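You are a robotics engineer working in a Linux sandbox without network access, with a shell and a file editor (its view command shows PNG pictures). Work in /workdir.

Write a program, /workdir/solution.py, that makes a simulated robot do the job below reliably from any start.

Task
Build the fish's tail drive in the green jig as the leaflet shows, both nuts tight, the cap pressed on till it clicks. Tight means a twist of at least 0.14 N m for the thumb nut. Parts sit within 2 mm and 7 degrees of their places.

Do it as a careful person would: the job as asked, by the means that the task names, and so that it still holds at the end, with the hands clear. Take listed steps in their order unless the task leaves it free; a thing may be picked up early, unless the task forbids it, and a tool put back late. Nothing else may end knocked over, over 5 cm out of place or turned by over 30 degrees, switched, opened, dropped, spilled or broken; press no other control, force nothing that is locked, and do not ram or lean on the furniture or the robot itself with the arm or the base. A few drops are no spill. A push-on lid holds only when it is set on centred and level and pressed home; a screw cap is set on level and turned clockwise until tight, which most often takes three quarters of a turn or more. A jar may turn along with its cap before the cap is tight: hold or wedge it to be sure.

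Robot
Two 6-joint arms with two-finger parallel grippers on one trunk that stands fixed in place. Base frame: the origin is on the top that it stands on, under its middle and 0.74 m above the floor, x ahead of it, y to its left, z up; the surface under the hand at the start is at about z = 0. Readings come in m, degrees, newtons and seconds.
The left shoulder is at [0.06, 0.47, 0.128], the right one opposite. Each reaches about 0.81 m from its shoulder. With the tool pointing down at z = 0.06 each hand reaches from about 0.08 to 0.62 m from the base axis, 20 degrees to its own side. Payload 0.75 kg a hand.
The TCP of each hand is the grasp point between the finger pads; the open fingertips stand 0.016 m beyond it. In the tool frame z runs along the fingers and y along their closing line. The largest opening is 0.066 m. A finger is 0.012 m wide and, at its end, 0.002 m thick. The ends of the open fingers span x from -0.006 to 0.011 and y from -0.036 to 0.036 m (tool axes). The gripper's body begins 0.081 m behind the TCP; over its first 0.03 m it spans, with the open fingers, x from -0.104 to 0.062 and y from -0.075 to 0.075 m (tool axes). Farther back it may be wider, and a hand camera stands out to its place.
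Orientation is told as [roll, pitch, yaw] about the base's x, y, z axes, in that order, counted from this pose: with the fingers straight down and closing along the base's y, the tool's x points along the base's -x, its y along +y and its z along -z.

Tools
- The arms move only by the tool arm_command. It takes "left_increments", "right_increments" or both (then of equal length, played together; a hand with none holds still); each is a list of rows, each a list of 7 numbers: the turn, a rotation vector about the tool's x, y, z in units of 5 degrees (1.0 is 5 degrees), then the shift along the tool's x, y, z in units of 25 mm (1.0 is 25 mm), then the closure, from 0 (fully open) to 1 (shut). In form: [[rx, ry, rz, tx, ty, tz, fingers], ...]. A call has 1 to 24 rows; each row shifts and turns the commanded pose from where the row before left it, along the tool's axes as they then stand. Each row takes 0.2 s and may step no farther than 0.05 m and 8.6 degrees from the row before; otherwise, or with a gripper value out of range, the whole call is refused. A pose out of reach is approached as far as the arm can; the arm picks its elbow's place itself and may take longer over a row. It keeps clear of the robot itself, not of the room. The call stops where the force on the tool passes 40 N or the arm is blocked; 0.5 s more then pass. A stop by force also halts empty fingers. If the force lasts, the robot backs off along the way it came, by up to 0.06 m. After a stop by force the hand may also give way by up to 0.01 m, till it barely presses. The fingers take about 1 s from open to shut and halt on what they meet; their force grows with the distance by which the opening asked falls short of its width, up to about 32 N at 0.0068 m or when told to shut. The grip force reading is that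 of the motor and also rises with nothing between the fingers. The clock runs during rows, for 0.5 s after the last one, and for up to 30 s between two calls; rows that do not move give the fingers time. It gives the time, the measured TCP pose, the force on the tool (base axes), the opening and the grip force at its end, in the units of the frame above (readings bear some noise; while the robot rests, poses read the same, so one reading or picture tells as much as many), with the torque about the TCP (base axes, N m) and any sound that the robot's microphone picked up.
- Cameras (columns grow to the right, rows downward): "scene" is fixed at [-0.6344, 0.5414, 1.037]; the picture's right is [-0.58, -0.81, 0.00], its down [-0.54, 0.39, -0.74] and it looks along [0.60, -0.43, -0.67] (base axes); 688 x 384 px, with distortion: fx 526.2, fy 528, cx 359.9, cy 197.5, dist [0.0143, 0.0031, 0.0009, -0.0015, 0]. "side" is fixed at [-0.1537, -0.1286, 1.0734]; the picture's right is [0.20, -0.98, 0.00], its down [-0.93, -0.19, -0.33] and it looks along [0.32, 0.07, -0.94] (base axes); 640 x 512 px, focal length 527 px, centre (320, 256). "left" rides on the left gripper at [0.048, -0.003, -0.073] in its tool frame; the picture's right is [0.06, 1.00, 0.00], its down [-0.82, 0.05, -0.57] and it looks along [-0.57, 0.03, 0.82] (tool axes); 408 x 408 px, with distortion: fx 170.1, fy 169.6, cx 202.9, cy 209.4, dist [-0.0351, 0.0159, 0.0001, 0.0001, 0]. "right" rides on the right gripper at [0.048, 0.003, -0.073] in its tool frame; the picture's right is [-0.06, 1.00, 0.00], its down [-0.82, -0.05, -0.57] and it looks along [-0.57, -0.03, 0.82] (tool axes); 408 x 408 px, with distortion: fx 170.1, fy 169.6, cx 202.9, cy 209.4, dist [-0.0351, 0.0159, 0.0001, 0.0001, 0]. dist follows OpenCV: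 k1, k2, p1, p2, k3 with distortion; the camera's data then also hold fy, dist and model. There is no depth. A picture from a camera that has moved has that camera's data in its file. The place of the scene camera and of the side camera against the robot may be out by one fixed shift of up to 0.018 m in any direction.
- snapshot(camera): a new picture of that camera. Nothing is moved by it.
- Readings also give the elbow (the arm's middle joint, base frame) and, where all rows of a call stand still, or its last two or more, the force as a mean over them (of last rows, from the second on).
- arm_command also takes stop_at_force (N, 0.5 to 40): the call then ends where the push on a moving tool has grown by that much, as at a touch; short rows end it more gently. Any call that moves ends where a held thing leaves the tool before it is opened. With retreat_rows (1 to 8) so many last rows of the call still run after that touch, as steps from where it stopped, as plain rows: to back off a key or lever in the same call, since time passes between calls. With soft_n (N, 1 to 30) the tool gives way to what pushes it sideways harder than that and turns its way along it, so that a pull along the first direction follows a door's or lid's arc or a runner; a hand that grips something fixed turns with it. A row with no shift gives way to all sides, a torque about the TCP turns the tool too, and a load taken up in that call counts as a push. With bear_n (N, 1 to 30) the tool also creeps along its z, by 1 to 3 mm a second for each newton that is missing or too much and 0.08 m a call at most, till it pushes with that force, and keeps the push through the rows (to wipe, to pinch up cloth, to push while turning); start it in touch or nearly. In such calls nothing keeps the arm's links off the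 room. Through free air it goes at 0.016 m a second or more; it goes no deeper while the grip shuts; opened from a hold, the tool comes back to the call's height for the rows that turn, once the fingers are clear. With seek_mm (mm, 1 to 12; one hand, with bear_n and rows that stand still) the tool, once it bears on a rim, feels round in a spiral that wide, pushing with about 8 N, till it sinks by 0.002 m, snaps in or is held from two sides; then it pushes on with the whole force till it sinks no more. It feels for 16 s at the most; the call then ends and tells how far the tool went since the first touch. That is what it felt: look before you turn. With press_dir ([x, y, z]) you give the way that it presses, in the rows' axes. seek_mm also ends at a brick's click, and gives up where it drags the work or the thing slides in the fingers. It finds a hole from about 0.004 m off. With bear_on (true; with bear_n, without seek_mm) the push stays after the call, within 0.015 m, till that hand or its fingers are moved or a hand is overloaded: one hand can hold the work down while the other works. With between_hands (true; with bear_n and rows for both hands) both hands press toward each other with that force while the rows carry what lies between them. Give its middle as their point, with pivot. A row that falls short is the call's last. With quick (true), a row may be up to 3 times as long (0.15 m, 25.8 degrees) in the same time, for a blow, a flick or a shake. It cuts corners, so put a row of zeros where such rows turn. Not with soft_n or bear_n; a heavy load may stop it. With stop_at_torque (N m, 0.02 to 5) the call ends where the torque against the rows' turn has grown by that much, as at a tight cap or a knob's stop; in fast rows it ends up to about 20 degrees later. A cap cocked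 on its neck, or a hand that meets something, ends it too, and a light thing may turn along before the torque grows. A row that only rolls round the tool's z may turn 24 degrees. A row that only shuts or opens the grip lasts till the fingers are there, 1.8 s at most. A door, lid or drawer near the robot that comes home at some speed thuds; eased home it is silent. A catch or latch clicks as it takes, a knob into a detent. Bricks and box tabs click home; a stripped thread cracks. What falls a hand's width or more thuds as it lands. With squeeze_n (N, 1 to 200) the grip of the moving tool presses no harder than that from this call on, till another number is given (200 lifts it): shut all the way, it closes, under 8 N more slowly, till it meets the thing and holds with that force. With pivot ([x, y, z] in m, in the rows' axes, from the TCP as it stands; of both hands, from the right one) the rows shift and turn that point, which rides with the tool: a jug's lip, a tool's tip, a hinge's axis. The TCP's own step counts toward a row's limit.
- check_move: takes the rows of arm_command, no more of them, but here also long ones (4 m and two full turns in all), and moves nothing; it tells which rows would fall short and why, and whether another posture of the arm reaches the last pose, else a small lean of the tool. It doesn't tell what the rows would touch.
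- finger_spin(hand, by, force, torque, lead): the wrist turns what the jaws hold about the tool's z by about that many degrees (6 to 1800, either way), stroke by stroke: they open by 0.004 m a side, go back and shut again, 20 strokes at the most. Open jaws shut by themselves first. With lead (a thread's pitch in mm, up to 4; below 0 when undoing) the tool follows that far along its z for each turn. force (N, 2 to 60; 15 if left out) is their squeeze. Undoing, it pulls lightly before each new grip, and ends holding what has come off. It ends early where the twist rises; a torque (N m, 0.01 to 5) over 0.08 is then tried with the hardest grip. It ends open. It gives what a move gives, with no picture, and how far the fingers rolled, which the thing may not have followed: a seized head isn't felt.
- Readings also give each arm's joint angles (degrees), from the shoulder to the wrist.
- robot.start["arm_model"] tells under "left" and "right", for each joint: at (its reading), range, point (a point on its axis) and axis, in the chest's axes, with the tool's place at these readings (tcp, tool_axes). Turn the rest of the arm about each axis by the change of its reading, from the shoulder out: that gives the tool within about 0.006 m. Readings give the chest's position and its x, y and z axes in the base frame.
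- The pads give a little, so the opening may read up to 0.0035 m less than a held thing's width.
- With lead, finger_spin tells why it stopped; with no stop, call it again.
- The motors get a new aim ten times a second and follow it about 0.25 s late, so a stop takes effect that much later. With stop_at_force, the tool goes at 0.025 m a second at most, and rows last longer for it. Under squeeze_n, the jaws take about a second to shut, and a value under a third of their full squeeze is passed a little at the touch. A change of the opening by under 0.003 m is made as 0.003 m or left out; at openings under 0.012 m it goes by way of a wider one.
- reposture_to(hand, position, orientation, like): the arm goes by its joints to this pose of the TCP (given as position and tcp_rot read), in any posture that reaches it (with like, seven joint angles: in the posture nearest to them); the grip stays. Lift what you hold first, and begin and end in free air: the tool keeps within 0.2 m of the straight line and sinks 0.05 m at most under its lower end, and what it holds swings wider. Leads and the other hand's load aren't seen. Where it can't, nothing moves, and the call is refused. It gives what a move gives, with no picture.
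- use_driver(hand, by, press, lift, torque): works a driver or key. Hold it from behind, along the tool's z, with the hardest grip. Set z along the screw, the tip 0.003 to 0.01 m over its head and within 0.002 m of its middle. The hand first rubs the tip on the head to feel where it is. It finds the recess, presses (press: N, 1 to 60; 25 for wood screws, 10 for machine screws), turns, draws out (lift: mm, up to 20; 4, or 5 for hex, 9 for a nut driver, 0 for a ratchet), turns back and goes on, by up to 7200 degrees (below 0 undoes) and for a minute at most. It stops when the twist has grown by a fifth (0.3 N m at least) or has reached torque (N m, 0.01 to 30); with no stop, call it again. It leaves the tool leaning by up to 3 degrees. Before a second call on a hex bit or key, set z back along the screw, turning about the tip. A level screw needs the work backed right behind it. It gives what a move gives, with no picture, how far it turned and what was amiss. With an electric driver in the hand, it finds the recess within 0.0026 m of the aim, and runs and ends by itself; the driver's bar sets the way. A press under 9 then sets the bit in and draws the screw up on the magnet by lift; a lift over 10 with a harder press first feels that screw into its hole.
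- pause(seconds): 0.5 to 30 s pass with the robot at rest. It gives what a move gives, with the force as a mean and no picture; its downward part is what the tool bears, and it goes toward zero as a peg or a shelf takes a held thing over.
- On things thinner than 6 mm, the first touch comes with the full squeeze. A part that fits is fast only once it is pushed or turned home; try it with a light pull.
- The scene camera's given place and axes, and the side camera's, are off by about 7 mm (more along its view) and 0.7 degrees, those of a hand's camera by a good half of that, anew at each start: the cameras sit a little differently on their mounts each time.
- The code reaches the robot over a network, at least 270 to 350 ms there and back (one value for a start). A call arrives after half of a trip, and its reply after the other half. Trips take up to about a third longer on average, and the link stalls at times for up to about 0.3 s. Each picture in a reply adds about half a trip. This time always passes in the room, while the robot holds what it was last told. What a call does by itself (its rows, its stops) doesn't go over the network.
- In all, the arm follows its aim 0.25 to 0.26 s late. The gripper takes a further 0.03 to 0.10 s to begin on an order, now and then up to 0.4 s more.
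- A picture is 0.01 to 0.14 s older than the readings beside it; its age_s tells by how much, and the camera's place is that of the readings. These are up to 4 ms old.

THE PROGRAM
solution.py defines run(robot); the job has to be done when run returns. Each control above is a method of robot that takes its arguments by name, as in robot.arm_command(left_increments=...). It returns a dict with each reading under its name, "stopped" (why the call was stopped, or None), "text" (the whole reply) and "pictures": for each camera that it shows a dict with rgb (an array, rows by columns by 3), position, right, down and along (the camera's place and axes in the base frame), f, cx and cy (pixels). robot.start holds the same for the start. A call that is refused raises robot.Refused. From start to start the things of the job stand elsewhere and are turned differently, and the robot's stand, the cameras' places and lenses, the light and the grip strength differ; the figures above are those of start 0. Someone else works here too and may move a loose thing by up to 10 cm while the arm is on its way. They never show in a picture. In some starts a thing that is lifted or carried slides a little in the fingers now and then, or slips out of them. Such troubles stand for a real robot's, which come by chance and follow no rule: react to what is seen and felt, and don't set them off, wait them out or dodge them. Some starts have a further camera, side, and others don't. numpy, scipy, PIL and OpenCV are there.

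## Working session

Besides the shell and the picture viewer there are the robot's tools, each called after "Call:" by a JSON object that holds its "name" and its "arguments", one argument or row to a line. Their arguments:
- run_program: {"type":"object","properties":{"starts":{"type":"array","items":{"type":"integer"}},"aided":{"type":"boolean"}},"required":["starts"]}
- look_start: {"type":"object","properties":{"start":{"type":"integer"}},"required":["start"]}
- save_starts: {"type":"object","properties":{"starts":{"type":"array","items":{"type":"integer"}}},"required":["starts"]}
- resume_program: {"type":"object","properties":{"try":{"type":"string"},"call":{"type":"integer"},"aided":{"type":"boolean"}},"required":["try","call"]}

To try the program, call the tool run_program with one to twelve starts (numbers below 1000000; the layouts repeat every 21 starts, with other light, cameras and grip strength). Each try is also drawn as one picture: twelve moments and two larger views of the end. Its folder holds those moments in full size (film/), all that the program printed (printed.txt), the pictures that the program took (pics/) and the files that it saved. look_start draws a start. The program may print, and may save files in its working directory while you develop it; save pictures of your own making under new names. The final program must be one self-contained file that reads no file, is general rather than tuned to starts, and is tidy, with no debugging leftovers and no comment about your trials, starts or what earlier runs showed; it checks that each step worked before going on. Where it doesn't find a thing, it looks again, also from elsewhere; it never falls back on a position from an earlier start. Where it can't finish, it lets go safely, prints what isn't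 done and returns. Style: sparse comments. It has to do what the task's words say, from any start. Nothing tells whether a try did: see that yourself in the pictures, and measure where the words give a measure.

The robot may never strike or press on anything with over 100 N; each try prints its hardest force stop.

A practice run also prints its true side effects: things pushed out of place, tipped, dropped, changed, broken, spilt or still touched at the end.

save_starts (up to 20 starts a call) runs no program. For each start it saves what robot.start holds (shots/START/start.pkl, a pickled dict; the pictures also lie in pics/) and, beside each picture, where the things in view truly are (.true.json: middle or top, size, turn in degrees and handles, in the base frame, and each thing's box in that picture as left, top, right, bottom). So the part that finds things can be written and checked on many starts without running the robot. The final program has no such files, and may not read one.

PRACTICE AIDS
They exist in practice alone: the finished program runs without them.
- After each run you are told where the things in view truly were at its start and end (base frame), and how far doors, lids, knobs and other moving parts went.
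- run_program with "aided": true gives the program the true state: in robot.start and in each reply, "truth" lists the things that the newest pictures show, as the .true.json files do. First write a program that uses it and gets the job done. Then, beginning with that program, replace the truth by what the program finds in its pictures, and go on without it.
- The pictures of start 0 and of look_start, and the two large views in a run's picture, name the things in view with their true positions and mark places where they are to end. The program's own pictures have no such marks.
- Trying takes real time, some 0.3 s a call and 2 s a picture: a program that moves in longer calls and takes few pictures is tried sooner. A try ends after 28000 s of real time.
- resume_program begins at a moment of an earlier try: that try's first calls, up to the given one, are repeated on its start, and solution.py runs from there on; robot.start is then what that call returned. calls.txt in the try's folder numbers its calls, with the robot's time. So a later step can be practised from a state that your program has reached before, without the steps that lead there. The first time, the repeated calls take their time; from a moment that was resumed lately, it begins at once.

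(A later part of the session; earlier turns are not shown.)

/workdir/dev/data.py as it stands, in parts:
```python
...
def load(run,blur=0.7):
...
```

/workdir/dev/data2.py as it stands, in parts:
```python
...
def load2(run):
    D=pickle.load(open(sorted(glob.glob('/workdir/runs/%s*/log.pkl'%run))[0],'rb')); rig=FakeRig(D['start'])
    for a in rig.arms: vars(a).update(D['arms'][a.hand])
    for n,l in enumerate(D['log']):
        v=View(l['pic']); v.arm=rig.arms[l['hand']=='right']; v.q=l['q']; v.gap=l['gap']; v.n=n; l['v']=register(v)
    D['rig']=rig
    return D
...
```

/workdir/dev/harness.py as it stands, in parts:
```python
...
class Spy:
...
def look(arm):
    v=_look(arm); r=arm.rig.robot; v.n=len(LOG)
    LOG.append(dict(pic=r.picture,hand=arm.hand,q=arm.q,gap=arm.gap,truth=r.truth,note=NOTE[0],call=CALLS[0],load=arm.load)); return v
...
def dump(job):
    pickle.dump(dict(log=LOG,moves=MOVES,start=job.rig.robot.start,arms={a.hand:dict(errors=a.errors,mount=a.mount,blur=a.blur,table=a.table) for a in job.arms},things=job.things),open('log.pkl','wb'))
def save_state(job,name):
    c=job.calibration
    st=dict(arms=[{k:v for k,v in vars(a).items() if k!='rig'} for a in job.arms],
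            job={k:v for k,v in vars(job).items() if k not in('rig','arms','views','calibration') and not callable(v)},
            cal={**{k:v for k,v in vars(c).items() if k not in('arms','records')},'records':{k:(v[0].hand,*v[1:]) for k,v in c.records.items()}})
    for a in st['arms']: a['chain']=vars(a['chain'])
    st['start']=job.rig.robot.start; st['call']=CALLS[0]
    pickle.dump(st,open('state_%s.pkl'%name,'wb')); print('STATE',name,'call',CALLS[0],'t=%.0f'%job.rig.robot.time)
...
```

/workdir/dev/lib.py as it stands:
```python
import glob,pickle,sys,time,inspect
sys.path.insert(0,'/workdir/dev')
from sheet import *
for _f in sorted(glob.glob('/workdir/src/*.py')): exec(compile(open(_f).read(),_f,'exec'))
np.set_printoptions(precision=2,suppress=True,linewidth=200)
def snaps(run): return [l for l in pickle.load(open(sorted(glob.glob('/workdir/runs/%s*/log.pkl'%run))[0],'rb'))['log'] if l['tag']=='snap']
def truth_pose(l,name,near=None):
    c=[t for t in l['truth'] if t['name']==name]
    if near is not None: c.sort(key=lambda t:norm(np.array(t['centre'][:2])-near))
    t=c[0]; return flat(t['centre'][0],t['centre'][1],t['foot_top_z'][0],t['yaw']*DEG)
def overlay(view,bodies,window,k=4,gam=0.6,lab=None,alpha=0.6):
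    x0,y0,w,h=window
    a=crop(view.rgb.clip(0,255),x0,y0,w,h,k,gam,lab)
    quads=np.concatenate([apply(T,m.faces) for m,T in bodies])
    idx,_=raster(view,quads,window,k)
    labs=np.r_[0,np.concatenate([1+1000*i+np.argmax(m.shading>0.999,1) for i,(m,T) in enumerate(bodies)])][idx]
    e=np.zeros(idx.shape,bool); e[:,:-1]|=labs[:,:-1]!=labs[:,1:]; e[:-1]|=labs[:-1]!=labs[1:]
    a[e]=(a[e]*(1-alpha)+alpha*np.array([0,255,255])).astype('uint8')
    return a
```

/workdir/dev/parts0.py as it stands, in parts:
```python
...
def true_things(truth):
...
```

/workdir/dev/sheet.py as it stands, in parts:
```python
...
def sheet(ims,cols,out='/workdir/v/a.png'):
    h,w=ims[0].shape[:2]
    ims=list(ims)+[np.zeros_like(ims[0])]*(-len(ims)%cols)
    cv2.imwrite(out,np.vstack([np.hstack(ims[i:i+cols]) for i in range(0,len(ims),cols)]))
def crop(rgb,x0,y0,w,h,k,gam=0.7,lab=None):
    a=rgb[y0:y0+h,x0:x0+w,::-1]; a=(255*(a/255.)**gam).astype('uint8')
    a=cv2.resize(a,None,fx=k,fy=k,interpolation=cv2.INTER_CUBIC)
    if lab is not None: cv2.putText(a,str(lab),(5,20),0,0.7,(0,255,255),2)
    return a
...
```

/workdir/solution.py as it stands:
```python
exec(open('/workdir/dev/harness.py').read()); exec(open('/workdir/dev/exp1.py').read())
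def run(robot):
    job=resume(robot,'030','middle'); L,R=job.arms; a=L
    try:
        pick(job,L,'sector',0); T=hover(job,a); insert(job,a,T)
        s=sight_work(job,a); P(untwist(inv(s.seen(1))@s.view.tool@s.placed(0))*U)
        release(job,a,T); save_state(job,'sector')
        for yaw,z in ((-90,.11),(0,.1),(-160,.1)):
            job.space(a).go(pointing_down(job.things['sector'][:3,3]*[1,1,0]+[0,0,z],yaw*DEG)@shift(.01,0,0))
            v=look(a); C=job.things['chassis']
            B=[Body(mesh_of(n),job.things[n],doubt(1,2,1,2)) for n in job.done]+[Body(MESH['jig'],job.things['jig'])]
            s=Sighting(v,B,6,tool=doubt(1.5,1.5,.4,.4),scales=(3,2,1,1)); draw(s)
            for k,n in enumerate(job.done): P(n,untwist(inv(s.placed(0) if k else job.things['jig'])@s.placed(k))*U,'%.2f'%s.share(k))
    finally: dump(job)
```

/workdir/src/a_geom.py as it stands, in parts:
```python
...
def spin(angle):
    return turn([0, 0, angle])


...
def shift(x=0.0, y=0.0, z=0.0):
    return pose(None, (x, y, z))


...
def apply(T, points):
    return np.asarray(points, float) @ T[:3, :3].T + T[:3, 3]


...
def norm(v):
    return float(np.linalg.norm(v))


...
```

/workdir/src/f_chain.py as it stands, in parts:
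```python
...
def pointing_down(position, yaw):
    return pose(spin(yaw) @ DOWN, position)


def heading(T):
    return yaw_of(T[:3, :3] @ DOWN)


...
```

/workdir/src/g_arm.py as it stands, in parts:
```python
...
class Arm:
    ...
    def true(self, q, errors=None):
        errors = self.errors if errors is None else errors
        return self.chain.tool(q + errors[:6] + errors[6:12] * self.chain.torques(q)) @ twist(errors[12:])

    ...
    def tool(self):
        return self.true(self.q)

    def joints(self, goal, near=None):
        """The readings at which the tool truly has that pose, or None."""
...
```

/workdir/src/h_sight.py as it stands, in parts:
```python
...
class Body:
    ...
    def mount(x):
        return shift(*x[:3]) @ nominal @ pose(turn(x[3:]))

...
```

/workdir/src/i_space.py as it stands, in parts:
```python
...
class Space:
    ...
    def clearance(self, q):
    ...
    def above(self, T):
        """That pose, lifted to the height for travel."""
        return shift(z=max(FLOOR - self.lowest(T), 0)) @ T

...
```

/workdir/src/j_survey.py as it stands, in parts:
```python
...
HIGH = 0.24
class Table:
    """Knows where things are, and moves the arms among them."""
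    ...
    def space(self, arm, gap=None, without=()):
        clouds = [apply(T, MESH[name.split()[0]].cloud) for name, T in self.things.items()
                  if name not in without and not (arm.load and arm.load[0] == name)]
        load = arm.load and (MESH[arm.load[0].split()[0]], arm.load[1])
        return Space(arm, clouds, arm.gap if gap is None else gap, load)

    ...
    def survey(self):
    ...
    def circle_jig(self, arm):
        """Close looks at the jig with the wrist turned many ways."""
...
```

View /workdir/v/a.jpg

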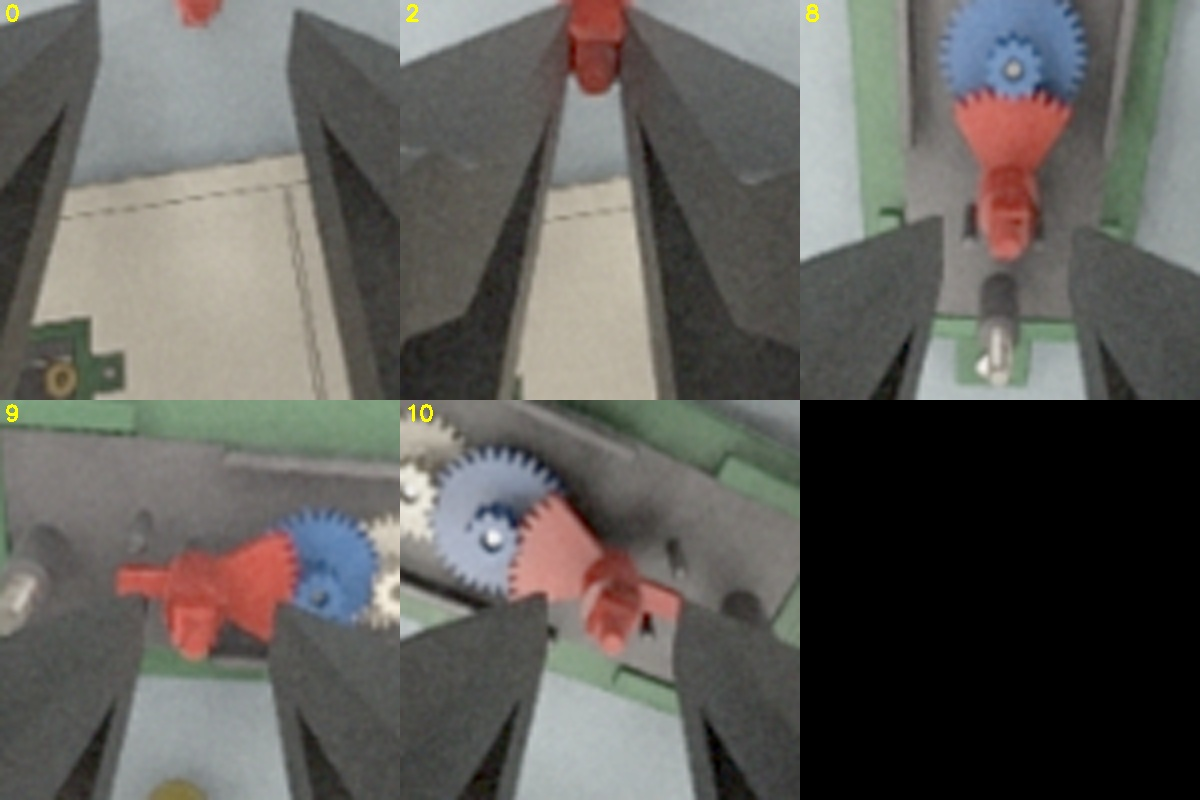

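```bash
cd /workdir; cat dev/shape.py dev/models0.py dev/parts0.py dev/f2.py dev/sheet.py
```

```text
# offline fit of mesh dimensions; shots: dict(view, bodies(meshes,x)->[(mesh,T)], x, sigma, window or framed)
def defaults(f): return {k:v.default for k,v in inspect.signature(f).parameters.items()}
def win(s,meshes,scale):
    if 'window' in s: return s['window']
    b=s['bodies'](meshes,s['x'])
    return s['view'].window(np.concatenate([apply(b[i][1],b[i][0].points) for i in s.get('framed',(0,))]),5*scale+2)
def pose_J(m,s,meshes):
    x=s['x']; placed=[T for _,T in s['bodies'](meshes,x)]
    moved=[[T for _,T in s['bodies'](meshes,x+1e-6*e)] for e in np.eye(len(x))]
    J=np.zeros((3*len(m.used),len(x)),np.float32)
    for body,T in enumerate(placed):
        D=np.array([mm[body]@inv(T)-np.eye(4) for mm in moved])/1e-6
        chain=np.stack([D[:,0,3],D[:,1,3],D[:,2,3],D[:,2,1],D[:,0,2],D[:,1,0]])
        if np.abs(chain).max()>1e-4: J+=m.slopes(body)@chain.astype(np.float32)
    return J
def shape_fit(build,p,free,shots,scale=1,rounds=4,d=0.2,sig=1.5,fine=4,verbose=True):
    p=dict(p); p0=dict(p); n=len(free)
    for it in range(rounds):
        meshes=build(**p)
        alt=[[build(**{**p,k:p[k]+sg*d*scale}) for sg in (1,-1)] for k in free]
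        H=np.eye(n)/sig**2; g=-np.array([p[k]-p0[k] for k in free])/sig**2; back=[]
        for s in shots:
            w=win(s,meshes,scale); m=Match(s['view'],s['bodies'](meshes,s['x']),w,scale,fine); s['m']=m
            Jx=pose_J(m,s,meshes); Js=np.zeros((len(Jx),n),np.float32); idx=m.index
            for j,pair in enumerate(alt):
                ims=[]
                for mm in pair:
                    quads=np.concatenate([apply(T,me.faces) for me,T in s['bodies'](mm,s['x'])])
                    if len(quads)!=len(m.owner)-1: ims=None; print('count',free[j]); break
                    ix,_=raster(s['view'],quads,m.window,fine/scale+1e-9); ims.append(m.alike[ix])
                if ims is None: continue
                yy,xx=np.nonzero(ims[0]!=ims[1]); dc=m.colours[ims[0][yy,xx]]-m.colours[ims[1][yy,xx]]
                im=np.zeros((m.h*m.w,3),np.float32); np.add.at(im,yy//fine*m.w+xx//fine,dc/fine**2)
                Js[:,j]=m.band_pass(im.reshape(m.h,m.w,3),m.sigma).ravel()/(2*d*scale)
            W=np.repeat(m.weight,3)/(m.noise**2*40); e=m.error.ravel()
            pr=np.asarray(s['sigma'],float)**-2
            A=(Jx.T*W)@Jx+np.diag(pr); B=(Jx.T*W)@Js; a=(Jx.T*W)@e-pr*s['x']
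            Ai=np.linalg.inv(A)
            H+=(Js.T*W)@Js-B.T@Ai@B; g+=(Js.T*W)@e-B.T@Ai@a; back.append((Ai,a,B))
        dp=np.linalg.solve(H,g) if n else np.zeros(0)
        for j,k in enumerate(free): p[k]+=1.2*dp[j]
        for s,(Ai,a,B) in zip(shots,back): s['x']=s['x']+1.2*Ai@(a-B@dp)
        if verbose: print(it,'step %.2f'%(np.abs(dp).max() if n else 0),'share',np.array([s['m'].share(0) for s in shots]),flush=True)
    if n and verbose:
        sd=np.sqrt(np.diag(np.linalg.inv(H))); print(', '.join('%s=%.2f(%.2f)'%(k,p[k],sd[j]) for j,k in enumerate(free)))
    return p
def show(build,p,shots,k=4,cols=3,size=None,both=False,gam=0.6):
    meshes=build(**p); ims=[]
    for i,s in enumerate(shots):
        w=win(s,meshes,1); b=s['bodies'](meshes,s['x'])
        if size: w=(int(np.clip(w[0]+w[2]//2-size[0]//2,0,408-size[0])),int(np.clip(w[1]+w[3]//2-size[1]//2,0,408-size[1])),*size)
        if both: ims.append(crop(s['view'].rgb.clip(0,255),*w,k,gam,i))
        ims.append(overlay(s['view'],b,w,k,gam,i,0.5))
    sheet(ims,cols)
# parametric models for offline measurement
def jig_mesh(L=90,W=37,H=6,wx=80.6,wy=26.6,t=5,wh=11,wl=56,tl=112,tw=12,th=3,sx=102,sr=4.5,sh=4.5):
    m=Mesh('green')
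    m.box('plate',-L,L,-W,W,0,H)
    for s in (-1,1):
        m.box('wall%d'%s,s*wx,s*(wx+t),-wy-t,wy+t,H,wh)
        for k in (-1,1): m.box('wall%d'%s,s*wl,s*wx,k*wy,k*(wy+t),H,wh)
        m.box('tab%d'%s,s*L,s*tl,-tw,tw,0,th)
    m.paint='none'
    for s in (-1,1): m.lathe('screw%d'%s,s*sx,0,[(sr,th),(sr,sh)])
    return m.finish()
def chassis_mesh(L=80,W=26,H=3,rl=30,rt=3,rh=12,px=71,pr=6,ph=27,sr=3,sh=47,c1=-12,c2=7,c3=34,p1r=1.6,p1h=12,b2r=3.5,b2h=10,p2h=19,b3r=3.8,b3h=16,p3h=25,
                 qx=46,qy=9,qr=1.7,qh=20,m0=-59,m1=-28,my=10.6,mt=2.5,mh=12,ml=6,mh2=9,gy=4,mh1=9):
    m=Mesh('grey')
    m.box('plate',-L,L,-W,W,0,H)
    for k in (-1,1):
        m.box('rail%d'%k,-rl,rl,k*W,k*(W-rt),H,rh)
        m.lathe('post%d'%k,k*px,0,[(pr,H),(pr,ph)])
        m.lathe('stop',qx,k*qy,[(qr,H),(qr,qh)],12)
        m.box('side',m0,m0+ml,k*my,k*(my+mt),H,mh2)
        m.box('side',m1-ml,m1,k*my,k*(my+mt),H,mh2)
        m.box('front',m1,m1+mt,k*gy,k*(my+mt),H,mh1)
    m.box('back',m0-mt,m0,-my-mt,my+mt,H,mh)
    m.lathe('boss2',c2,0,[(b2r,H),(b2r,b2h)])
    m.lathe('boss3',c3,0,[(b3r,H),(b3r,b3h)])
    for i,(c,a,b) in enumerate(((c1,H,p1h),(c2,b2h,p2h),(c3,b3h,p3h))):
        m.lathe('pin%d'%i,c,0,[(p1r,a),(p1r,b-0.8),(p1r-0.6,b)],12)
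    m.paint='steel'
    for k in (-1,1): m.lathe('stud%d'%k,k*px,0,[(sr,ph),(sr,sh-0.8),(sr-0.8,sh)])
    return m.finish()
def along_x(outline,x,z): return np.c_[np.full(len(outline),float(x)),outline[:,0],outline[:,1]+z]
def motor_mesh(x0=-19.5,x1=-15.5,x2=9.5,x3=13.5,x4=19.5,R=10,h=7.5,Re=9.7,he=7.2,pr=2.9):
    def sec(R,h):
        a=np.arcsin(h/R)*np.array([-1,-1/3,1/3,1]); s=R*np.c_[np.cos(a),np.sin(a)]; return np.r_[s,-s]
    m=Mesh('red'); m.loft('end',[along_x(sec(Re,he),x,7.5) for x in (x0,x1)])
    m.paint='steel'; m.loft('can',[along_x(sec(R,h),x,7.5) for x in (x1,x2)])
    m.loft('shaft',[along_x(circle(1,6),x,7.5) for x in (x2,x3)])
    m.paint='brass'; m.loft('pinion',[along_x(circle(pr,10),x,7.5) for x in (x3,x4)])
    return m.finish()
def gear_mesh(paint,teeth,root,tip,h,top,pr,pt,bore,ph=0.0):
    m=Mesh(paint)
    def wheel(name,o,root,z0,z1,bore):
        m.band(name+' teeth',lift(o,z0),lift(o,z1))
        for k in range(0,len(o),4): m.quad(name,lift(o[k:k+4],z1))
        inner=np.stack([o[0::4],o[3::4]],1).reshape(-1,2)
        m.band(name,lift(inner,z1),lift(shrunk(inner,bore),z1))
        return shrunk(inner,bore)
    wheel('wheel',toothed(root,tip,teeth),root,0,h,3)
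    b=wheel('pinion',toothed(pr,pt,10)@spin(ph*DEG*5)[:2,:2].T,pr,h,top,bore)
    m.band('bore',lift(b,top),lift(b,0),True)
    return m.finish()
def crown_mesh(teeth=28,root=9.8,tip=11.5,h=4,top=16,pr=3.2,pt=4.7,bore=1.8,ph=0.0): return gear_mesh('white',teeth,root,tip,h,top,pr,pt,bore,ph)
def middle_mesh(teeth=32,root=11.8,tip=13.5,h=4,top=15,pr=3.2,pt=4.7,bore=1.8,ph=0.0): return gear_mesh('blue',teeth,root,tip,h,top,pr,pt,bore,ph)
def sector_mesh(root=22,tip=24,pitch=7.2,h=4,hr=5,hh=18,sq=3.2,sh=26,pr=2,top=34,tl=14,tw=2,th=4,ap=0.0):
    m=Mesh('red')
    o=-toothed(root,tip,360/pitch,-4,9)
    loop=np.r_[o,[(ap,0)]]
    m.band('teeth',lift(loop,0),lift(loop,h))
    for k in range(0,len(o),4):
        m.quad('sector',lift(o[k:k+4],h)); m.quad('sector',lift([(ap,0),o[k],o[k+3],o[min(k+4,len(o)-1)]],h))
    m.lathe('hub',0,0,[(hr,0),(hr,hh)])
    m.box('tail',0,tl,-tw,tw,0,th)
    m.box('square',-sq,sq,-sq,sq,hh,sh)
    m.lathe('peg',0,0,[(pr,sh),(pr,top-.6),(pr-.6,top)],12)
    return m.finish()
def nut_mesh(R=9.5,top=16,low=5,cr=6,br=3,ch=0.8):
    m=Mesh('brass')
    m.lathe('collar',0,0,[(cr,0),(cr,low)])
    m.band('knurl',lift(circle(R,24),low),lift(circle(R,24),top),True)
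    m.band('top',lift(circle(R,24),top),lift(circle(br+ch,24),top))
    m.paint='none'
    m.band('sink',lift(circle(br+ch,24),top),lift(circle(br,24),top-ch),True)
    m.band('bore',lift(circle(br,24),top-ch),lift(circle(br,24),0),True)
    return m.finish()
def cap_mesh(R=7,top=13,ch=0.5):
    m=Mesh('blue'); m.lathe('cap',0,0,[(R,0),(R,top-ch),(R-ch,top)],24); return m.finish()
def arm_mesh(L=90,W=16,H=8,sq=3.6,px=36,pr=2,top=22):
    m=Mesh('white'); m.pierced('bar',L,W,H,[(0,sq*np.array([(1,1),(-1,1),(-1,-1),(1,-1.)]))])
    for k in (-1,1): m.lathe('peg%d'%k,k*px,0,[(pr,H),(pr,top-.6),(pr-.6,top)],12)
    return m.finish()
def bridge_mesh(L=160,W=24,H=6,px=71,r=3.7,c=34,R=7):
    m=Mesh('black'); m.pierced('bar',L,W,H,[(-px,circle(r,16)),(c,circle(R,16)),(px,circle(r,16))]); return m.finish()
def rest_mesh(L=57.5,t=10,W=25,H=12,sw=8,sh=11):
    m=Mesh('wood')
    for k in (-1,1): m.box('foot%d'%k,k*L,k*(L-t),-W,W,0,H)
    m.box('spine',t-L,L-t,-sw,sw,0,sh); return m.finish()
def stand_mesh(L=55,W=30,H=12,px=36,pr=1.8,top=24):
    m=Mesh('wood'); m.box('block',-L,L,-W,W,0,H); m.paint='none'
    for k in (-1,1): m.lathe('pin',k*px,0,[(pr,H),(pr,top)],8)
    return m.finish()
def fin_mesh(L=45,W=6,b0=16,b1=24,px=36,sr=4.5,ax=100,az=165,bx=-100,bz=135,nx=-10,nz=112,fa=42,fb=-42,t=1.0,ux=45,uz=135,vx=-55,vz=122):
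    m=Mesh('orange'); m.box('bar',-L,L,-W,W,b0,b1)
    for k in (-1,1): m.lathe('socket%d'%k,k*px,0,[(sr,0),(sr,b0)])
    o=[(0,b1),(fa,b1),(ax,az),(ux,uz),(nx,nz),(vx,vz),(bx,bz),(fb,b1)]
    m.loft('sail',[np.array([(x,y,z) for x,z in o]) for y in (t,-t)])
    return m.finish()
exec(open('/workdir/dev/shape.py').read())
TRUE={'drive chassis':('chassis',0),'drive motor':('motor',0),'crown gear':('crown',0),'middle gear':('middle',0),'sector gear':('sector',0),'gear bridge':('bridge',0),'fin arm':('arm',90),'tail fin':('fin',90),'thumb nut':('nut',0),'shaft cap':('cap',0),'leaflet':('leaflet',0),'fin stand':('stand',0),'bridge rest':('rest',0)}
def true_things(truth):
    out={}
    for t in truth:
        if t['name'] not in TRUE: continue
        n,a=TRUE[t['name']]
        if n=='nut' and 'nut' in out: n='nut 2'
        out[n]=flat(*t['centre'][:2],t['foot_top_z'][0],(t['yaw']+a)*DEG)
    return out
exec(open('/workdir/dev/data2.py').read())
name=sys.argv[1]; D=load2('015')
L=[l for l in D['log'] if l['note'].split(' ')[0]==name]
p=dims(name)
for a in sys.argv[2:]: k,v=a.split('='); p[k]=float(v)
if 'teeth' in p: p['teeth']=int(p['teeth'])
f=globals()[name+'_mesh']; build=lambda **p:[f(**p)]
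g=lambda l:D['things'][l['note']]
sweep={'motor':24*DEG,'sector':2*np.pi,'arm':24*DEG,'chassis':24*DEG}.get(name,0)
shots=make_shots(L,build(**p),g,sweep,sigma=doubt(3,.3,.3,60),scan=np.arange(-8,8,1.5)*DEG if name in('crown','middle') else None,scales=(1,) if name in('crown','middle') else (2,1))
free=[k for k in p if k!='teeth']
p=shape_fit(build,p,free,shots,1,10,fine=6 if name not in('chassis','arm') else 3)
for s in shots: W=s['view'].pose@s['T0']@twist(s['x']); print(W[:3,3]*1e3,yaw_of(W)/DEG,s['x']*U)
pickle.dump(p,open('/workdir/dev/new_%s.pkl'%name,'wb'))
show(build,p,shots[:10],*( (2,4,(240,240)) if name in('arm','chassis') else (4,4,(100,100))),both=True); os.rename('/workdir/v/a.png','/workdir/v/%s.png'%name)
import cv2,numpy as np
def sheet(ims,cols,out='/workdir/v/a.png'):
    h,w=ims[0].shape[:2]
    ims=list(ims)+[np.zeros_like(ims[0])]*(-len(ims)%cols)
    cv2.imwrite(out,np.vstack([np.hstack(ims[i:i+cols]) for i in range(0,len(ims),cols)]))
def crop(rgb,x0,y0,w,h,k,gam=0.7,lab=None):
    a=rgb[y0:y0+h,x0:x0+w,::-1]; a=(255*(a/255.)**gam).astype('uint8')
    a=cv2.resize(a,None,fx=k,fy=k,interpolation=cv2.INTER_CUBIC)
    if lab is not None: cv2.putText(a,str(lab),(5,20),0,0.7,(0,255,255),2)
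    return a
def grid(a,x0,y0,k,step=20):
    for x in range(-(-x0//step)*step,x0+int(a.shape[1]/k),step):
        X=int((x-x0+.5)*k); cv2.line(a,(X,0),(X,8),(0,255,255)); cv2.putText(a,str(x),(X-12,20),0,0.4,(0,255,255))
        for y in range(-(-y0//step)*step,y0+int(a.shape[0]/k),step):
            Y=int((y-y0+.5)*k); cv2.circle(a,(X,Y),1,(0,255,255),-1)
    for y in range(-(-y0//step)*step,y0+int(a.shape[0]/k),step):
        Y=int((y-y0+.5)*k); cv2.putText(a,str(y),(2,Y+4),0,0.4,(0,255,255))
    return a
```

```bash
cd /workdir; cat runs/015_start46/solution.py; cat runs/015_start46/printed.txt | tail -30 | cut -c1-200
```

```text
exec(open('/workdir/dev/harness.py').read())
def run(robot):
    job=Table(Spy(robot)); _c=job.calibrate_by
    def cal(view):
        t=time.process_time(); s=_c(view); c=job.calibration
        print(view.n,view.arm.hand,s and ('%.2f'%s.share(),s.x[:6]*U),c and c.tool_doubt(view.arm,view.q)*U,c and c.jig[:2,3]*1e3,'%.1fs'%(time.process_time()-t))
        if s: draw(s)
        return s
    job.calibrate_by=cal
    try:
        job.survey()
        job.things.update(true_things(robot.start['truth']))
        for a in job.arms[::-1]:
            job.circle_jig(job.use(a))
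        for a in job.arms: print(a.hand,a.errors[:12]/DEG,a.errors[12:]*U,a.blur,a.mount[:3,3]*1e3)
        save_state(job,'cal')
        for a,names in zip(job.arms,(['chassis','crown','motor','middle','sector'],['nut','arm','nut 2','cap','bridge'])):
            job.use(a)
            for n in names:
                NOTE[0]=n; T=job.things[n]; p=T[:3,3]; toward=np.arctan2(*(p-a.chain.base)[1::-1]); top=MESH[n.split()[0]].high[2]+p[2]
                big=n in('chassis','bridge','arm')
                for ang,z,back in ((-120,.025,0),(-60,.04,.04),(0,.025,0),(60,.06,-.03),(120,.03,.02)):
                    yaw=toward+ang*DEG; g=pointing_down(np.r_[p[:2],top]+spin(yaw)@[-back,0,z+.03*big],yaw)
                    q=a.joints(g); sp=job.space(a)
                    if q is None or min(sp.clearance(q),sp.clearance(a.joints(sp.above(g))))<.008: print('skip',n,ang); continue
                    try: sp.go(g); look(a)
                    except Trouble as e: print(n,ang,e)
    finally: dump(job)
1 right None [1.67 1.37 1.32 0.35 0.34 0.19] [176.62  41.06] 0.0s
0 right ('0.87', array([-2.08,  0.01,  4.35, -0.51, -0.19,  0.02])) [1.23 1.51 1.64 0.27 0.21 0.19] [176.76  40.46] 0.2s
11 left ('0.71', array([-2.99, 16.65,  1.97,  2.48,  0.31, -2.79])) [3.13 2.89 1.86 0.67 0.8  0.21] [174.24  41.3 ] 0.3s
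10 left ('0.67', array([ 0.36,  0.41,  0.42,  0.07,  0.34, -0.18])) [2.04 2.03 1.17 0.54 0.51 0.19] [172.43  41.73] 0.3s
9 left ('0.71', array([ 5.29,  2.36,  1.85,  0.79, -0.51,  0.  ])) [1.42 1.01 1.4  0.28 0.37 0.17] [170.85  43.9 ] 0.3s
8 left ('0.73', array([-1.23, -1.15,  0.92,  0.24, -0.58, -0.14])) [0.87 0.98 0.9  0.24 0.24 0.17] [169.19  46.23] 0.2s
7 left ('0.85', array([ 2.93, -0.02,  0.37,  0.32, -0.49,  0.02])) [0.98 0.86 0.77 0.22 0.22 0.17] [169.26  47.9 ] 0.3s
6 left ('0.83', array([-1.83, -1.38,  2.01, -0.36, -0.09, -0.1 ])) [0.72 0.98 1.17 0.22 0.21 0.17] [168.94  47.95] 0.3s
12 right ('0.68', array([-0.36, -0.05, -0.94,  0.13, -1.12,  0.15])) [0.77 0.73 0.55 0.26 0.28 0.18] [169.79  48.31] 0.4s
13 right ('0.84', array([-0.57, -0.62, -0.02, -0.  ,  0.31,  0.14])) [0.55 0.52 0.44 0.19 0.23 0.16] [169.96  48.41] 0.6s
14 right ('0.75', array([ 1.13,  0.04,  0.03,  0.05, -0.6 , -0.03])) [0.52 0.53 0.43 0.19 0.19 0.16] [169.95  48.39] 0.4s
15 right ('0.65', array([ 0.4 , -0.1 , -0.09,  0.07, -0.36, -0.04])) [0.5  0.5  0.42 0.19 0.18 0.16] [169.96  48.5 ] 0.5s
16 right ('0.65', array([ 0.04,  0.78, -0.26, -0.23, -0.39,  0.09])) [0.51 0.55 0.42 0.21 0.18 0.16] [170.01  48.56] 0.5s
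17 left ('0.69', array([-0.41, -0.5 , -1.07,  0.1 ,  0.05, -0.16])) [0.6  0.72 0.52 0.23 0.2  0.16] [170.03  48.78] 0.5s
18 left ('0.65', array([ 0.35, -1.47, -0.59, -0.65, -0.01, -0.1 ])) [0.54 0.51 0.46 0.18 0.18 0.16] [169.96  48.86] 0.6s
19 left ('0.72', array([ 0.94, -0.48,  0.15, -0.15, -0.46, -0.14])) [0.54 0.54 0.44 0.18 0.19 0.16] [170.15  48.82] 0.4s
20 left ('0.79', array([ 0.4 ,  0.46, -0.23, -0.01, -0.29,  0.05])) [0.51 0.53 0.43 0.19 0.19 0.16] [170.09  49.02] 0.5s
21 left ('0.66', array([ 1.44,  0.11,  0.11,  0.13, -0.51, -0.04])) [0.53 0.53 0.42 0.2  0.2  0.16] [170.13  49.05] 0.5s
left [-0.3   0.26  0.13  1.23 -1.98  3.88  0.   -0.01  0.01 -0.06 -0.04  0.  ] [-0.04  0.13 -0.68  0.08 -0.13 -0.02] 0.75 [ 46.81  -2.84 -75.09]
right [ 1.1   0.94 -0.66 -3.79 -0.76 -1.35  0.   -0.06 -0.04  0.05  0.01  0.  ] [-0.12  0.17 -0.14 -0.16 -0.17 -0.01] 0.75 [ 48.82   5.32 -74.46]
STATE cal call 55 t=150
middle -120 the left arm stopped: left hand out of reach, approached as far as the arm can
skip middle -60
middle 120 the left arm stopped: left hand out of reach, approached as far as the arm can
skip sector 60
skip cap -120
skip cap -60
skip cap 0
cap 60 the right arm stopped: right hand out of reach, approached as far as the arm can
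skip cap 120
```

```bash
cd /workdir; cat > solution.py <<'E'
exec(open('/workdir/dev/harness.py').read())
def run(robot):
    job=Table(Spy(robot))
    try:
        job.survey()
        job.things.update(true_things(robot.start['truth']))
        for a in job.arms[::-1]:
            job.circle_jig(job.use(a))
        for a in job.arms: print(a.hand,a.errors[:12]/DEG,a.errors[12:]*U,a.blur,a.mount[:3,3]*1e3)
        print(job.things['jig'][:3,3])
        save_state(job,'cal')
        rng=np.random.default_rng(1)
        names=[n for n in job.things if n not in('leaflet','rest','stand','jig')]
        def near(n): return min(job.arms,key=lambda a:abs(norm(job.things[n][:2,3]-a.chain.base[:2])-.33))
        for a in job.arms:
            job.use(a)
            for n in [n for n in names if near(n) is a]:
                NOTE[0]=n; T=job.things[n]; p=T[:3,3]; toward=np.arctan2(*(p-a.chain.base)[1::-1]); top=MESH[n.split()[0]].high[2]+p[2]
                big=n in('chassis','bridge','arm'); sp=job.space(a); G=[]
                if n=='fin':
                    for k in range(3000):
                        yaw=rng.uniform(-np.pi,np.pi); z=rng.uniform(.04,.1) if len(G)<10 else rng.uniform(.15,.24)
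                        g=pointing_down(np.r_[p[:2]+rng.uniform(-.16,.16,2),z],yaw); c=apply(inv(g@a.mount),p+[0,0,.02 if len(G)<10 else .1])
                        if c[2]<.03 or np.abs(c[:2]/c[2]).max()>.75 or norm(c)>.2 or c[1]/c[2]>.15: continue
                        q=a.joints(g)
                        if q is None or norm(g[:2,3]-a.chain.base[:2])<.22 or min(sp.clearance(q),sp.clearance(a.joints(sp.above(g))))<.015 or any(norm((g@a.mount)[:3,3]-(h@a.mount)[:3,3])<.05 for h in G): continue
                        G.append(g)
                        if len(G)==16: break
                else:
                    for ang,z,back in ((-150,.025,0),(-100,.03,.045),(-50,.025,-.03),(0,.025,0),(0,.03,.045),(50,.025,-.03),(100,.03,.045),(150,.025,0)):
                        yaw=toward+ang*DEG; G.append(pointing_down(np.r_[p[:2],top]+spin(yaw)@[-back,0,z+.02*big],yaw))
                for g in G:
                    q=a.joints(g)
                    if q is None or min(sp.clearance(q),sp.clearance(a.joints(sp.above(g))))<.008: print('skip',n); continue
                    try: sp.go(g); look(a)
                    except Trouble as e: print(n,e,a.q/DEG,q/DEG)
    finally: dump(job)
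E
python - <<'E'
import json,glob
for s in (0,1,2,3,6,7,9,10):
    t=json.load(open(glob.glob(f'/workdir/shots/{s}/pics/*scene.true.json')[0]))
    t=t if isinstance(t,list) else t.get('things',t)
    print(s,[(x['name'].split()[-1][:4] if 'gear' not in x['name'] or 'bridge' in x['name'] else x['name'][:4],round(x['centre'][0],2),round(x['centre'][1],2)) for x in t if x['name'] not in('leaflet','fin stand','bridge rest')])
E
```

```text
0 [('chas', 0.26, 0.37), ('moto', 0.2, 0.1), ('crow', 0.14, 0.12), ('midd', 0.04, 0.2), ('sect', 0.25, 0.04), ('brid', 0.1, -0.25), ('arm', 0.22, -0.46), ('fin', 0.3, -0.34), ('nut', 0.2, -0.23), ('nut', 0.28, -0.07), ('cap', 0.21, -0.4)]
1 [('chas', 0.23, 0.34), ('moto', 0.01, 0.16), ('crow', 0.26, 0.22), ('midd', 0.2, 0.19), ('sect', 0.23, 0.09), ('brid', 0.04, -0.23), ('arm', 0.2, -0.14), ('fin', 0.28, -0.27), ('nut', 0.25, -0.02), ('nut', 0.11, -0.34), ('cap', 0.32, -0.03)]
2 [('chas', 0.29, 0.37), ('moto', 0.2, 0.18), ('crow', 0.04, 0.09), ('midd', 0.11, 0.17), ('sect', 0.26, -0.14), ('brid', 0.0, -0.22), ('arm', 0.26, 0.02), ('fin', 0.15, -0.24), ('nut', 0.09, -0.01), ('nut', 0.27, -0.07), ('cap', 0.07, -0.34)]
3 [('chas', 0.2, 0.31), ('moto', 0.07, 0.2), ('crow', 0.01, 0.12), ('midd', 0.24, 0.08), ('sect', 0.07, 0.32), ('brid', 0.03, -0.18), ('arm', 0.22, -0.2), ('fin', 0.17, -0.33), ('nut', 0.27, -0.06), ('nut', 0.21, -0.13), ('cap', 0.07, 0.02)]
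6 [('chas', 0.28, 0.1), ('moto', 0.2, 0.41), ('crow', 0.27, 0.24), ('midd', 0.1, 0.18), ('sect', 0.28, -0.02), ('brid', 0.09, -0.12), ('arm', 0.1, -0.3), ('fin', 0.21, -0.26), ('nut', 0.02, -0.16), ('nut', 0.06, -0.28), ('cap', 0.27, -0.14)]
7 [('chas', 0.07, 0.2), ('moto', 0.16, 0.19), ('crow', 0.08, 0.07), ('midd', 0.17, 0.32), ('sect', 0.15, 0.11), ('brid', 0.03, -0.28), ('arm', 0.01, -0.12), ('fin', 0.36, -0.24), ('nut', 0.2, -0.33), ('nut', 0.27, -0.05), ('cap', 0.3, -0.38)]
9 [('chas', 0.01, 0.26), ('moto', 0.17, 0.19), ('crow', 0.21, 0.34), ('midd', 0.24, 0.42), ('sect', 0.26, 0.27), ('brid', -0.04, -0.18), ('arm', 0.23, 0.04), ('fin', 0.23, -0.16), ('nut', 0.04, -0.27), ('nut', 0.1, -0.27), ('cap', 0.06, -0.31)]
10 [('chas', 0.08, 0.24), ('moto', 0.3, -0.04), ('crow', 0.18, 0.33), ('midd', 0.05, 0.08), ('sect', 0.25, -0.1), ('brid', 0.03, -0.21), ('arm', 0.15, -0.27), ('fin', 0.28, -0.31), ('nut', 0.15, -0.18), ('nut', 0.04, -0.34), ('cap', 0.32, -0.41)]
```

Call:
{"name": "run_program", "arguments": {
  "starts": [42],
  "aided": true
}}

```text
start 42: the program crashed; ended at 1 s after 1 calls; force stops 0; side effects: none; picture: runs/032_start42/film.png
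truly, at the start (base frame, m): drive chassis middle [0.263, 0.366, 0.024], turned 28.0 degrees; drive motor middle [0.198, 0.101, 0.008], turned 156.0 degrees; crown gear middle [0.142, 0.118, 0.008], turned 126.0 degrees; middle gear middle [0.042, 0.198, 0.008], turned -156.0 degrees; sector gear middle [0.249, 0.045, 0.017], turned 57.0 degrees; gear bridge middle [0.101, -0.248, 0.015], turned -75.0 degrees; fin arm middle [0.222, -0.462, 0.011], turned 128.0 degrees; tail fin middle [0.297, -0.343, 0.095], turned 1.0 degrees; thumb nut middle [0.2, -0.234, 0.008], turned 122.0 degrees; thumb nut middle [0.275, -0.065, 0.008], turned 89.0 degrees; shaft cap middle [0.207, -0.402, 0.007], turned -83.0 degrees; leaflet middle [0.459, -0.049, 0.133], turned -81.0 degrees; fin stand middle [0.297, -0.343, 0.012], turned -89.0 degrees; bridge rest middle [0.102, -0.251, 0.006], turned -75.0 degrees
truly, at the end (base frame, m): drive chassis middle [0.263, 0.366, 0.024], turned 28.0 degrees; drive motor middle [0.198, 0.101, 0.008], turned 156.0 degrees; crown gear middle [0.142, 0.118, 0.008], turned 126.0 degrees; middle gear middle [0.042, 0.198, 0.008], turned -156.0 degrees; sector gear middle [0.249, 0.045, 0.017], turned 57.0 degrees; gear bridge middle [0.101, -0.248, 0.015], turned -75.0 degrees; fin arm middle [0.222, -0.462, 0.011], turned 128.0 degrees; tail fin middle [0.297, -0.343, 0.095], turned 1.0 degrees; thumb nut middle [0.2, -0.234, 0.008], turned 122.0 degrees; thumb nut middle [0.275, -0.065, 0.008], turned 89.0 degrees; shaft cap middle [0.207, -0.402, 0.007], turned -83.0 degrees; leaflet middle [0.459, -0.049, 0.133], turned -81.0 degrees; fin stand middle [0.297, -0.343, 0.012], turned -89.0 degrees; bridge rest middle [0.102, -0.251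, 0.006], turned -75.0 degrees
Traceback (most recent call last):
  File "solution.py", line 5, in run
    job.survey()
    ~~~~~~~~~~^^
  File "/workdir/src/j_survey.py", line 83, in survey
    self.space(arm).go(shift(z=HIGH - arm.tool[2, 3]) @ arm.tool)
    ~~~~~~~~~~~~~~~~~~^^^^^^^^^^^^^^^^^^^^^^^^^^^^^^^^^^^^^^^^^^^
  File "/workdir/src/i_space.py", line 126, in go
    raise Trouble(f'out of the {arm.hand} arm\'s reach')
<run_path>.Trouble: out of the left arm's reach
```

```bash
cd /workdir; python - <<'E'
p='src/j_survey.py'; s=open(p).read()
s=s.replace('''            self.space(arm).go(shift(z=HIGH - arm.tool[2, 3]) @ arm.tool)
''','''            out = arm.tool[:2, 3] - arm.chain.base[:2]
            place = arm.chain.base[:2] + out * min(1, 0.45 / norm(out))
            self.space(arm).go(pointing_down((*place, HIGH), heading(arm.tool)))
''')
open(p,'w').write(s)
E
```

```text
(no output)
```

Call:
{"name": "run_program", "arguments": {
  "starts": [42],
  "aided": true
}}

```text
start 42: the program ran to its end; ended at 930 s after 377 calls; force stops 0; side effects: none; picture: runs/033_start42/film.png
truly, at the start (base frame, m): drive chassis middle [0.263, 0.366, 0.024], turned 28.0 degrees; drive motor middle [0.198, 0.101, 0.008], turned 156.0 degrees; crown gear middle [0.142, 0.118, 0.008], turned 126.0 degrees; middle gear middle [0.042, 0.198, 0.008], turned -156.0 degrees; sector gear middle [0.249, 0.045, 0.017], turned 57.0 degrees; gear bridge middle [0.101, -0.248, 0.015], turned -75.0 degrees; fin arm middle [0.222, -0.462, 0.011], turned 128.0 degrees; tail fin middle [0.297, -0.343, 0.095], turned 1.0 degrees; thumb nut middle [0.2, -0.234, 0.008], turned 122.0 degrees; thumb nut middle [0.275, -0.065, 0.008], turned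 89.0 degrees; shaft cap middle [0.207, -0.402, 0.007], turned -83.0 degrees; leaflet middle [0.459, -0.049, 0.133], turned -81.0 degrees; fin stand middle [0.297, -0.343, 0.012], turned -89.0 degrees; bridge rest middle [0.102, -0.251, 0.006], turned -75.0 degrees
truly, at the end (base frame, m): drive chassis middle [0.263, 0.366, 0.024], turned 28.0 degrees; drive motor middle [0.198, 0.101, 0.008], turned 156.0 degrees; crown gear middle [0.142, 0.118, 0.008], turned 126.0 degrees; middle gear middle [0.042, 0.198, 0.008], turned -156.0 degrees; sector gear middle [0.249, 0.045, 0.017], turned 57.0 degrees; gear bridge middle [0.101, -0.248, 0.015], turned -75.0 degrees; fin arm middle [0.222, -0.462, 0.011], turned 128.0 degrees; tail fin middle [0.297, -0.343, 0.095], turned 0.0 degrees; thumb nut middle [0.2, -0.234, 0.008], turned 122.0 degrees; thumb nut middle [0.275, -0.065, 0.008], turned 89.0 degrees; shaft cap middle [0.207, -0.402, 0.007], turned -83.0 degrees; fin stand middle [0.297, -0.343, 0.012], turned -89.0 degrees; bridge rest middle [0.102, -0.251, 0.006], turned -75.0 degrees; leaflet middle [0.459, -0.049, 0.133], turned -81.0 degrees
left [-0.51  0.05 -0.17  0.71  0.54  1.38  0.   -0.01  0.   -0.01  0.08  0.  ] [ 0.25 -0.13 -0.37  0.04 -0.22 -0.01] 1.0 [ 46.28   3.59 -71.34]
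right [ 0.14 -0.6   0.93  0.56 -1.79 -1.75  0.    0.03 -0.04  0.07 -0.09  0.  ] [ 0.5   0.19 -0.36 -0.01 -0.23 -0.01] 0.75 [ 48.04   4.4  -71.2 ]
[ 0.17 -0.05  0.  ]
STATE cal call 54 t=144
skip arm
skip arm
skip arm
skip arm
skip nut
skip nut
skip nut 2
skip cap
cap the right arm stopped: right hand out of reach, approached as far as the arm can [ 38.81 -23.41 149.18  -0.15  55.27 115.05] [ 38.95 -22.01 150.19  -0.24  53.24 115.77]
skip cap
skip cap
skip cap
skip cap
skip cap
skip cap
```

```bash
cd /workdir; cat > dev/an5.py <<'E'
exec(open('/workdir/dev/data2.py').read())
D=load2('033'); L=D['log']; import collections; print(collections.Counter(l['note'] for l in L))
F=[l for l in L if l['note']=='fin']; ims=[]
for l in F[:12]:
    v=l['v']; ims.append(crop(v.rgb.clip(0,255),0,0,408,408,1,0.7,v.n))
sheet(ims,4,'v/a.jpg')
E
python dev/an5.py
```

```text
Counter({'': 22, 'fin': 16, 'chassis': 8, 'motor': 8, 'crown': 8, 'middle': 8, 'sector': 8, 'bridge': 8, 'nut 2': 7, 'nut': 6, 'arm': 4})
```

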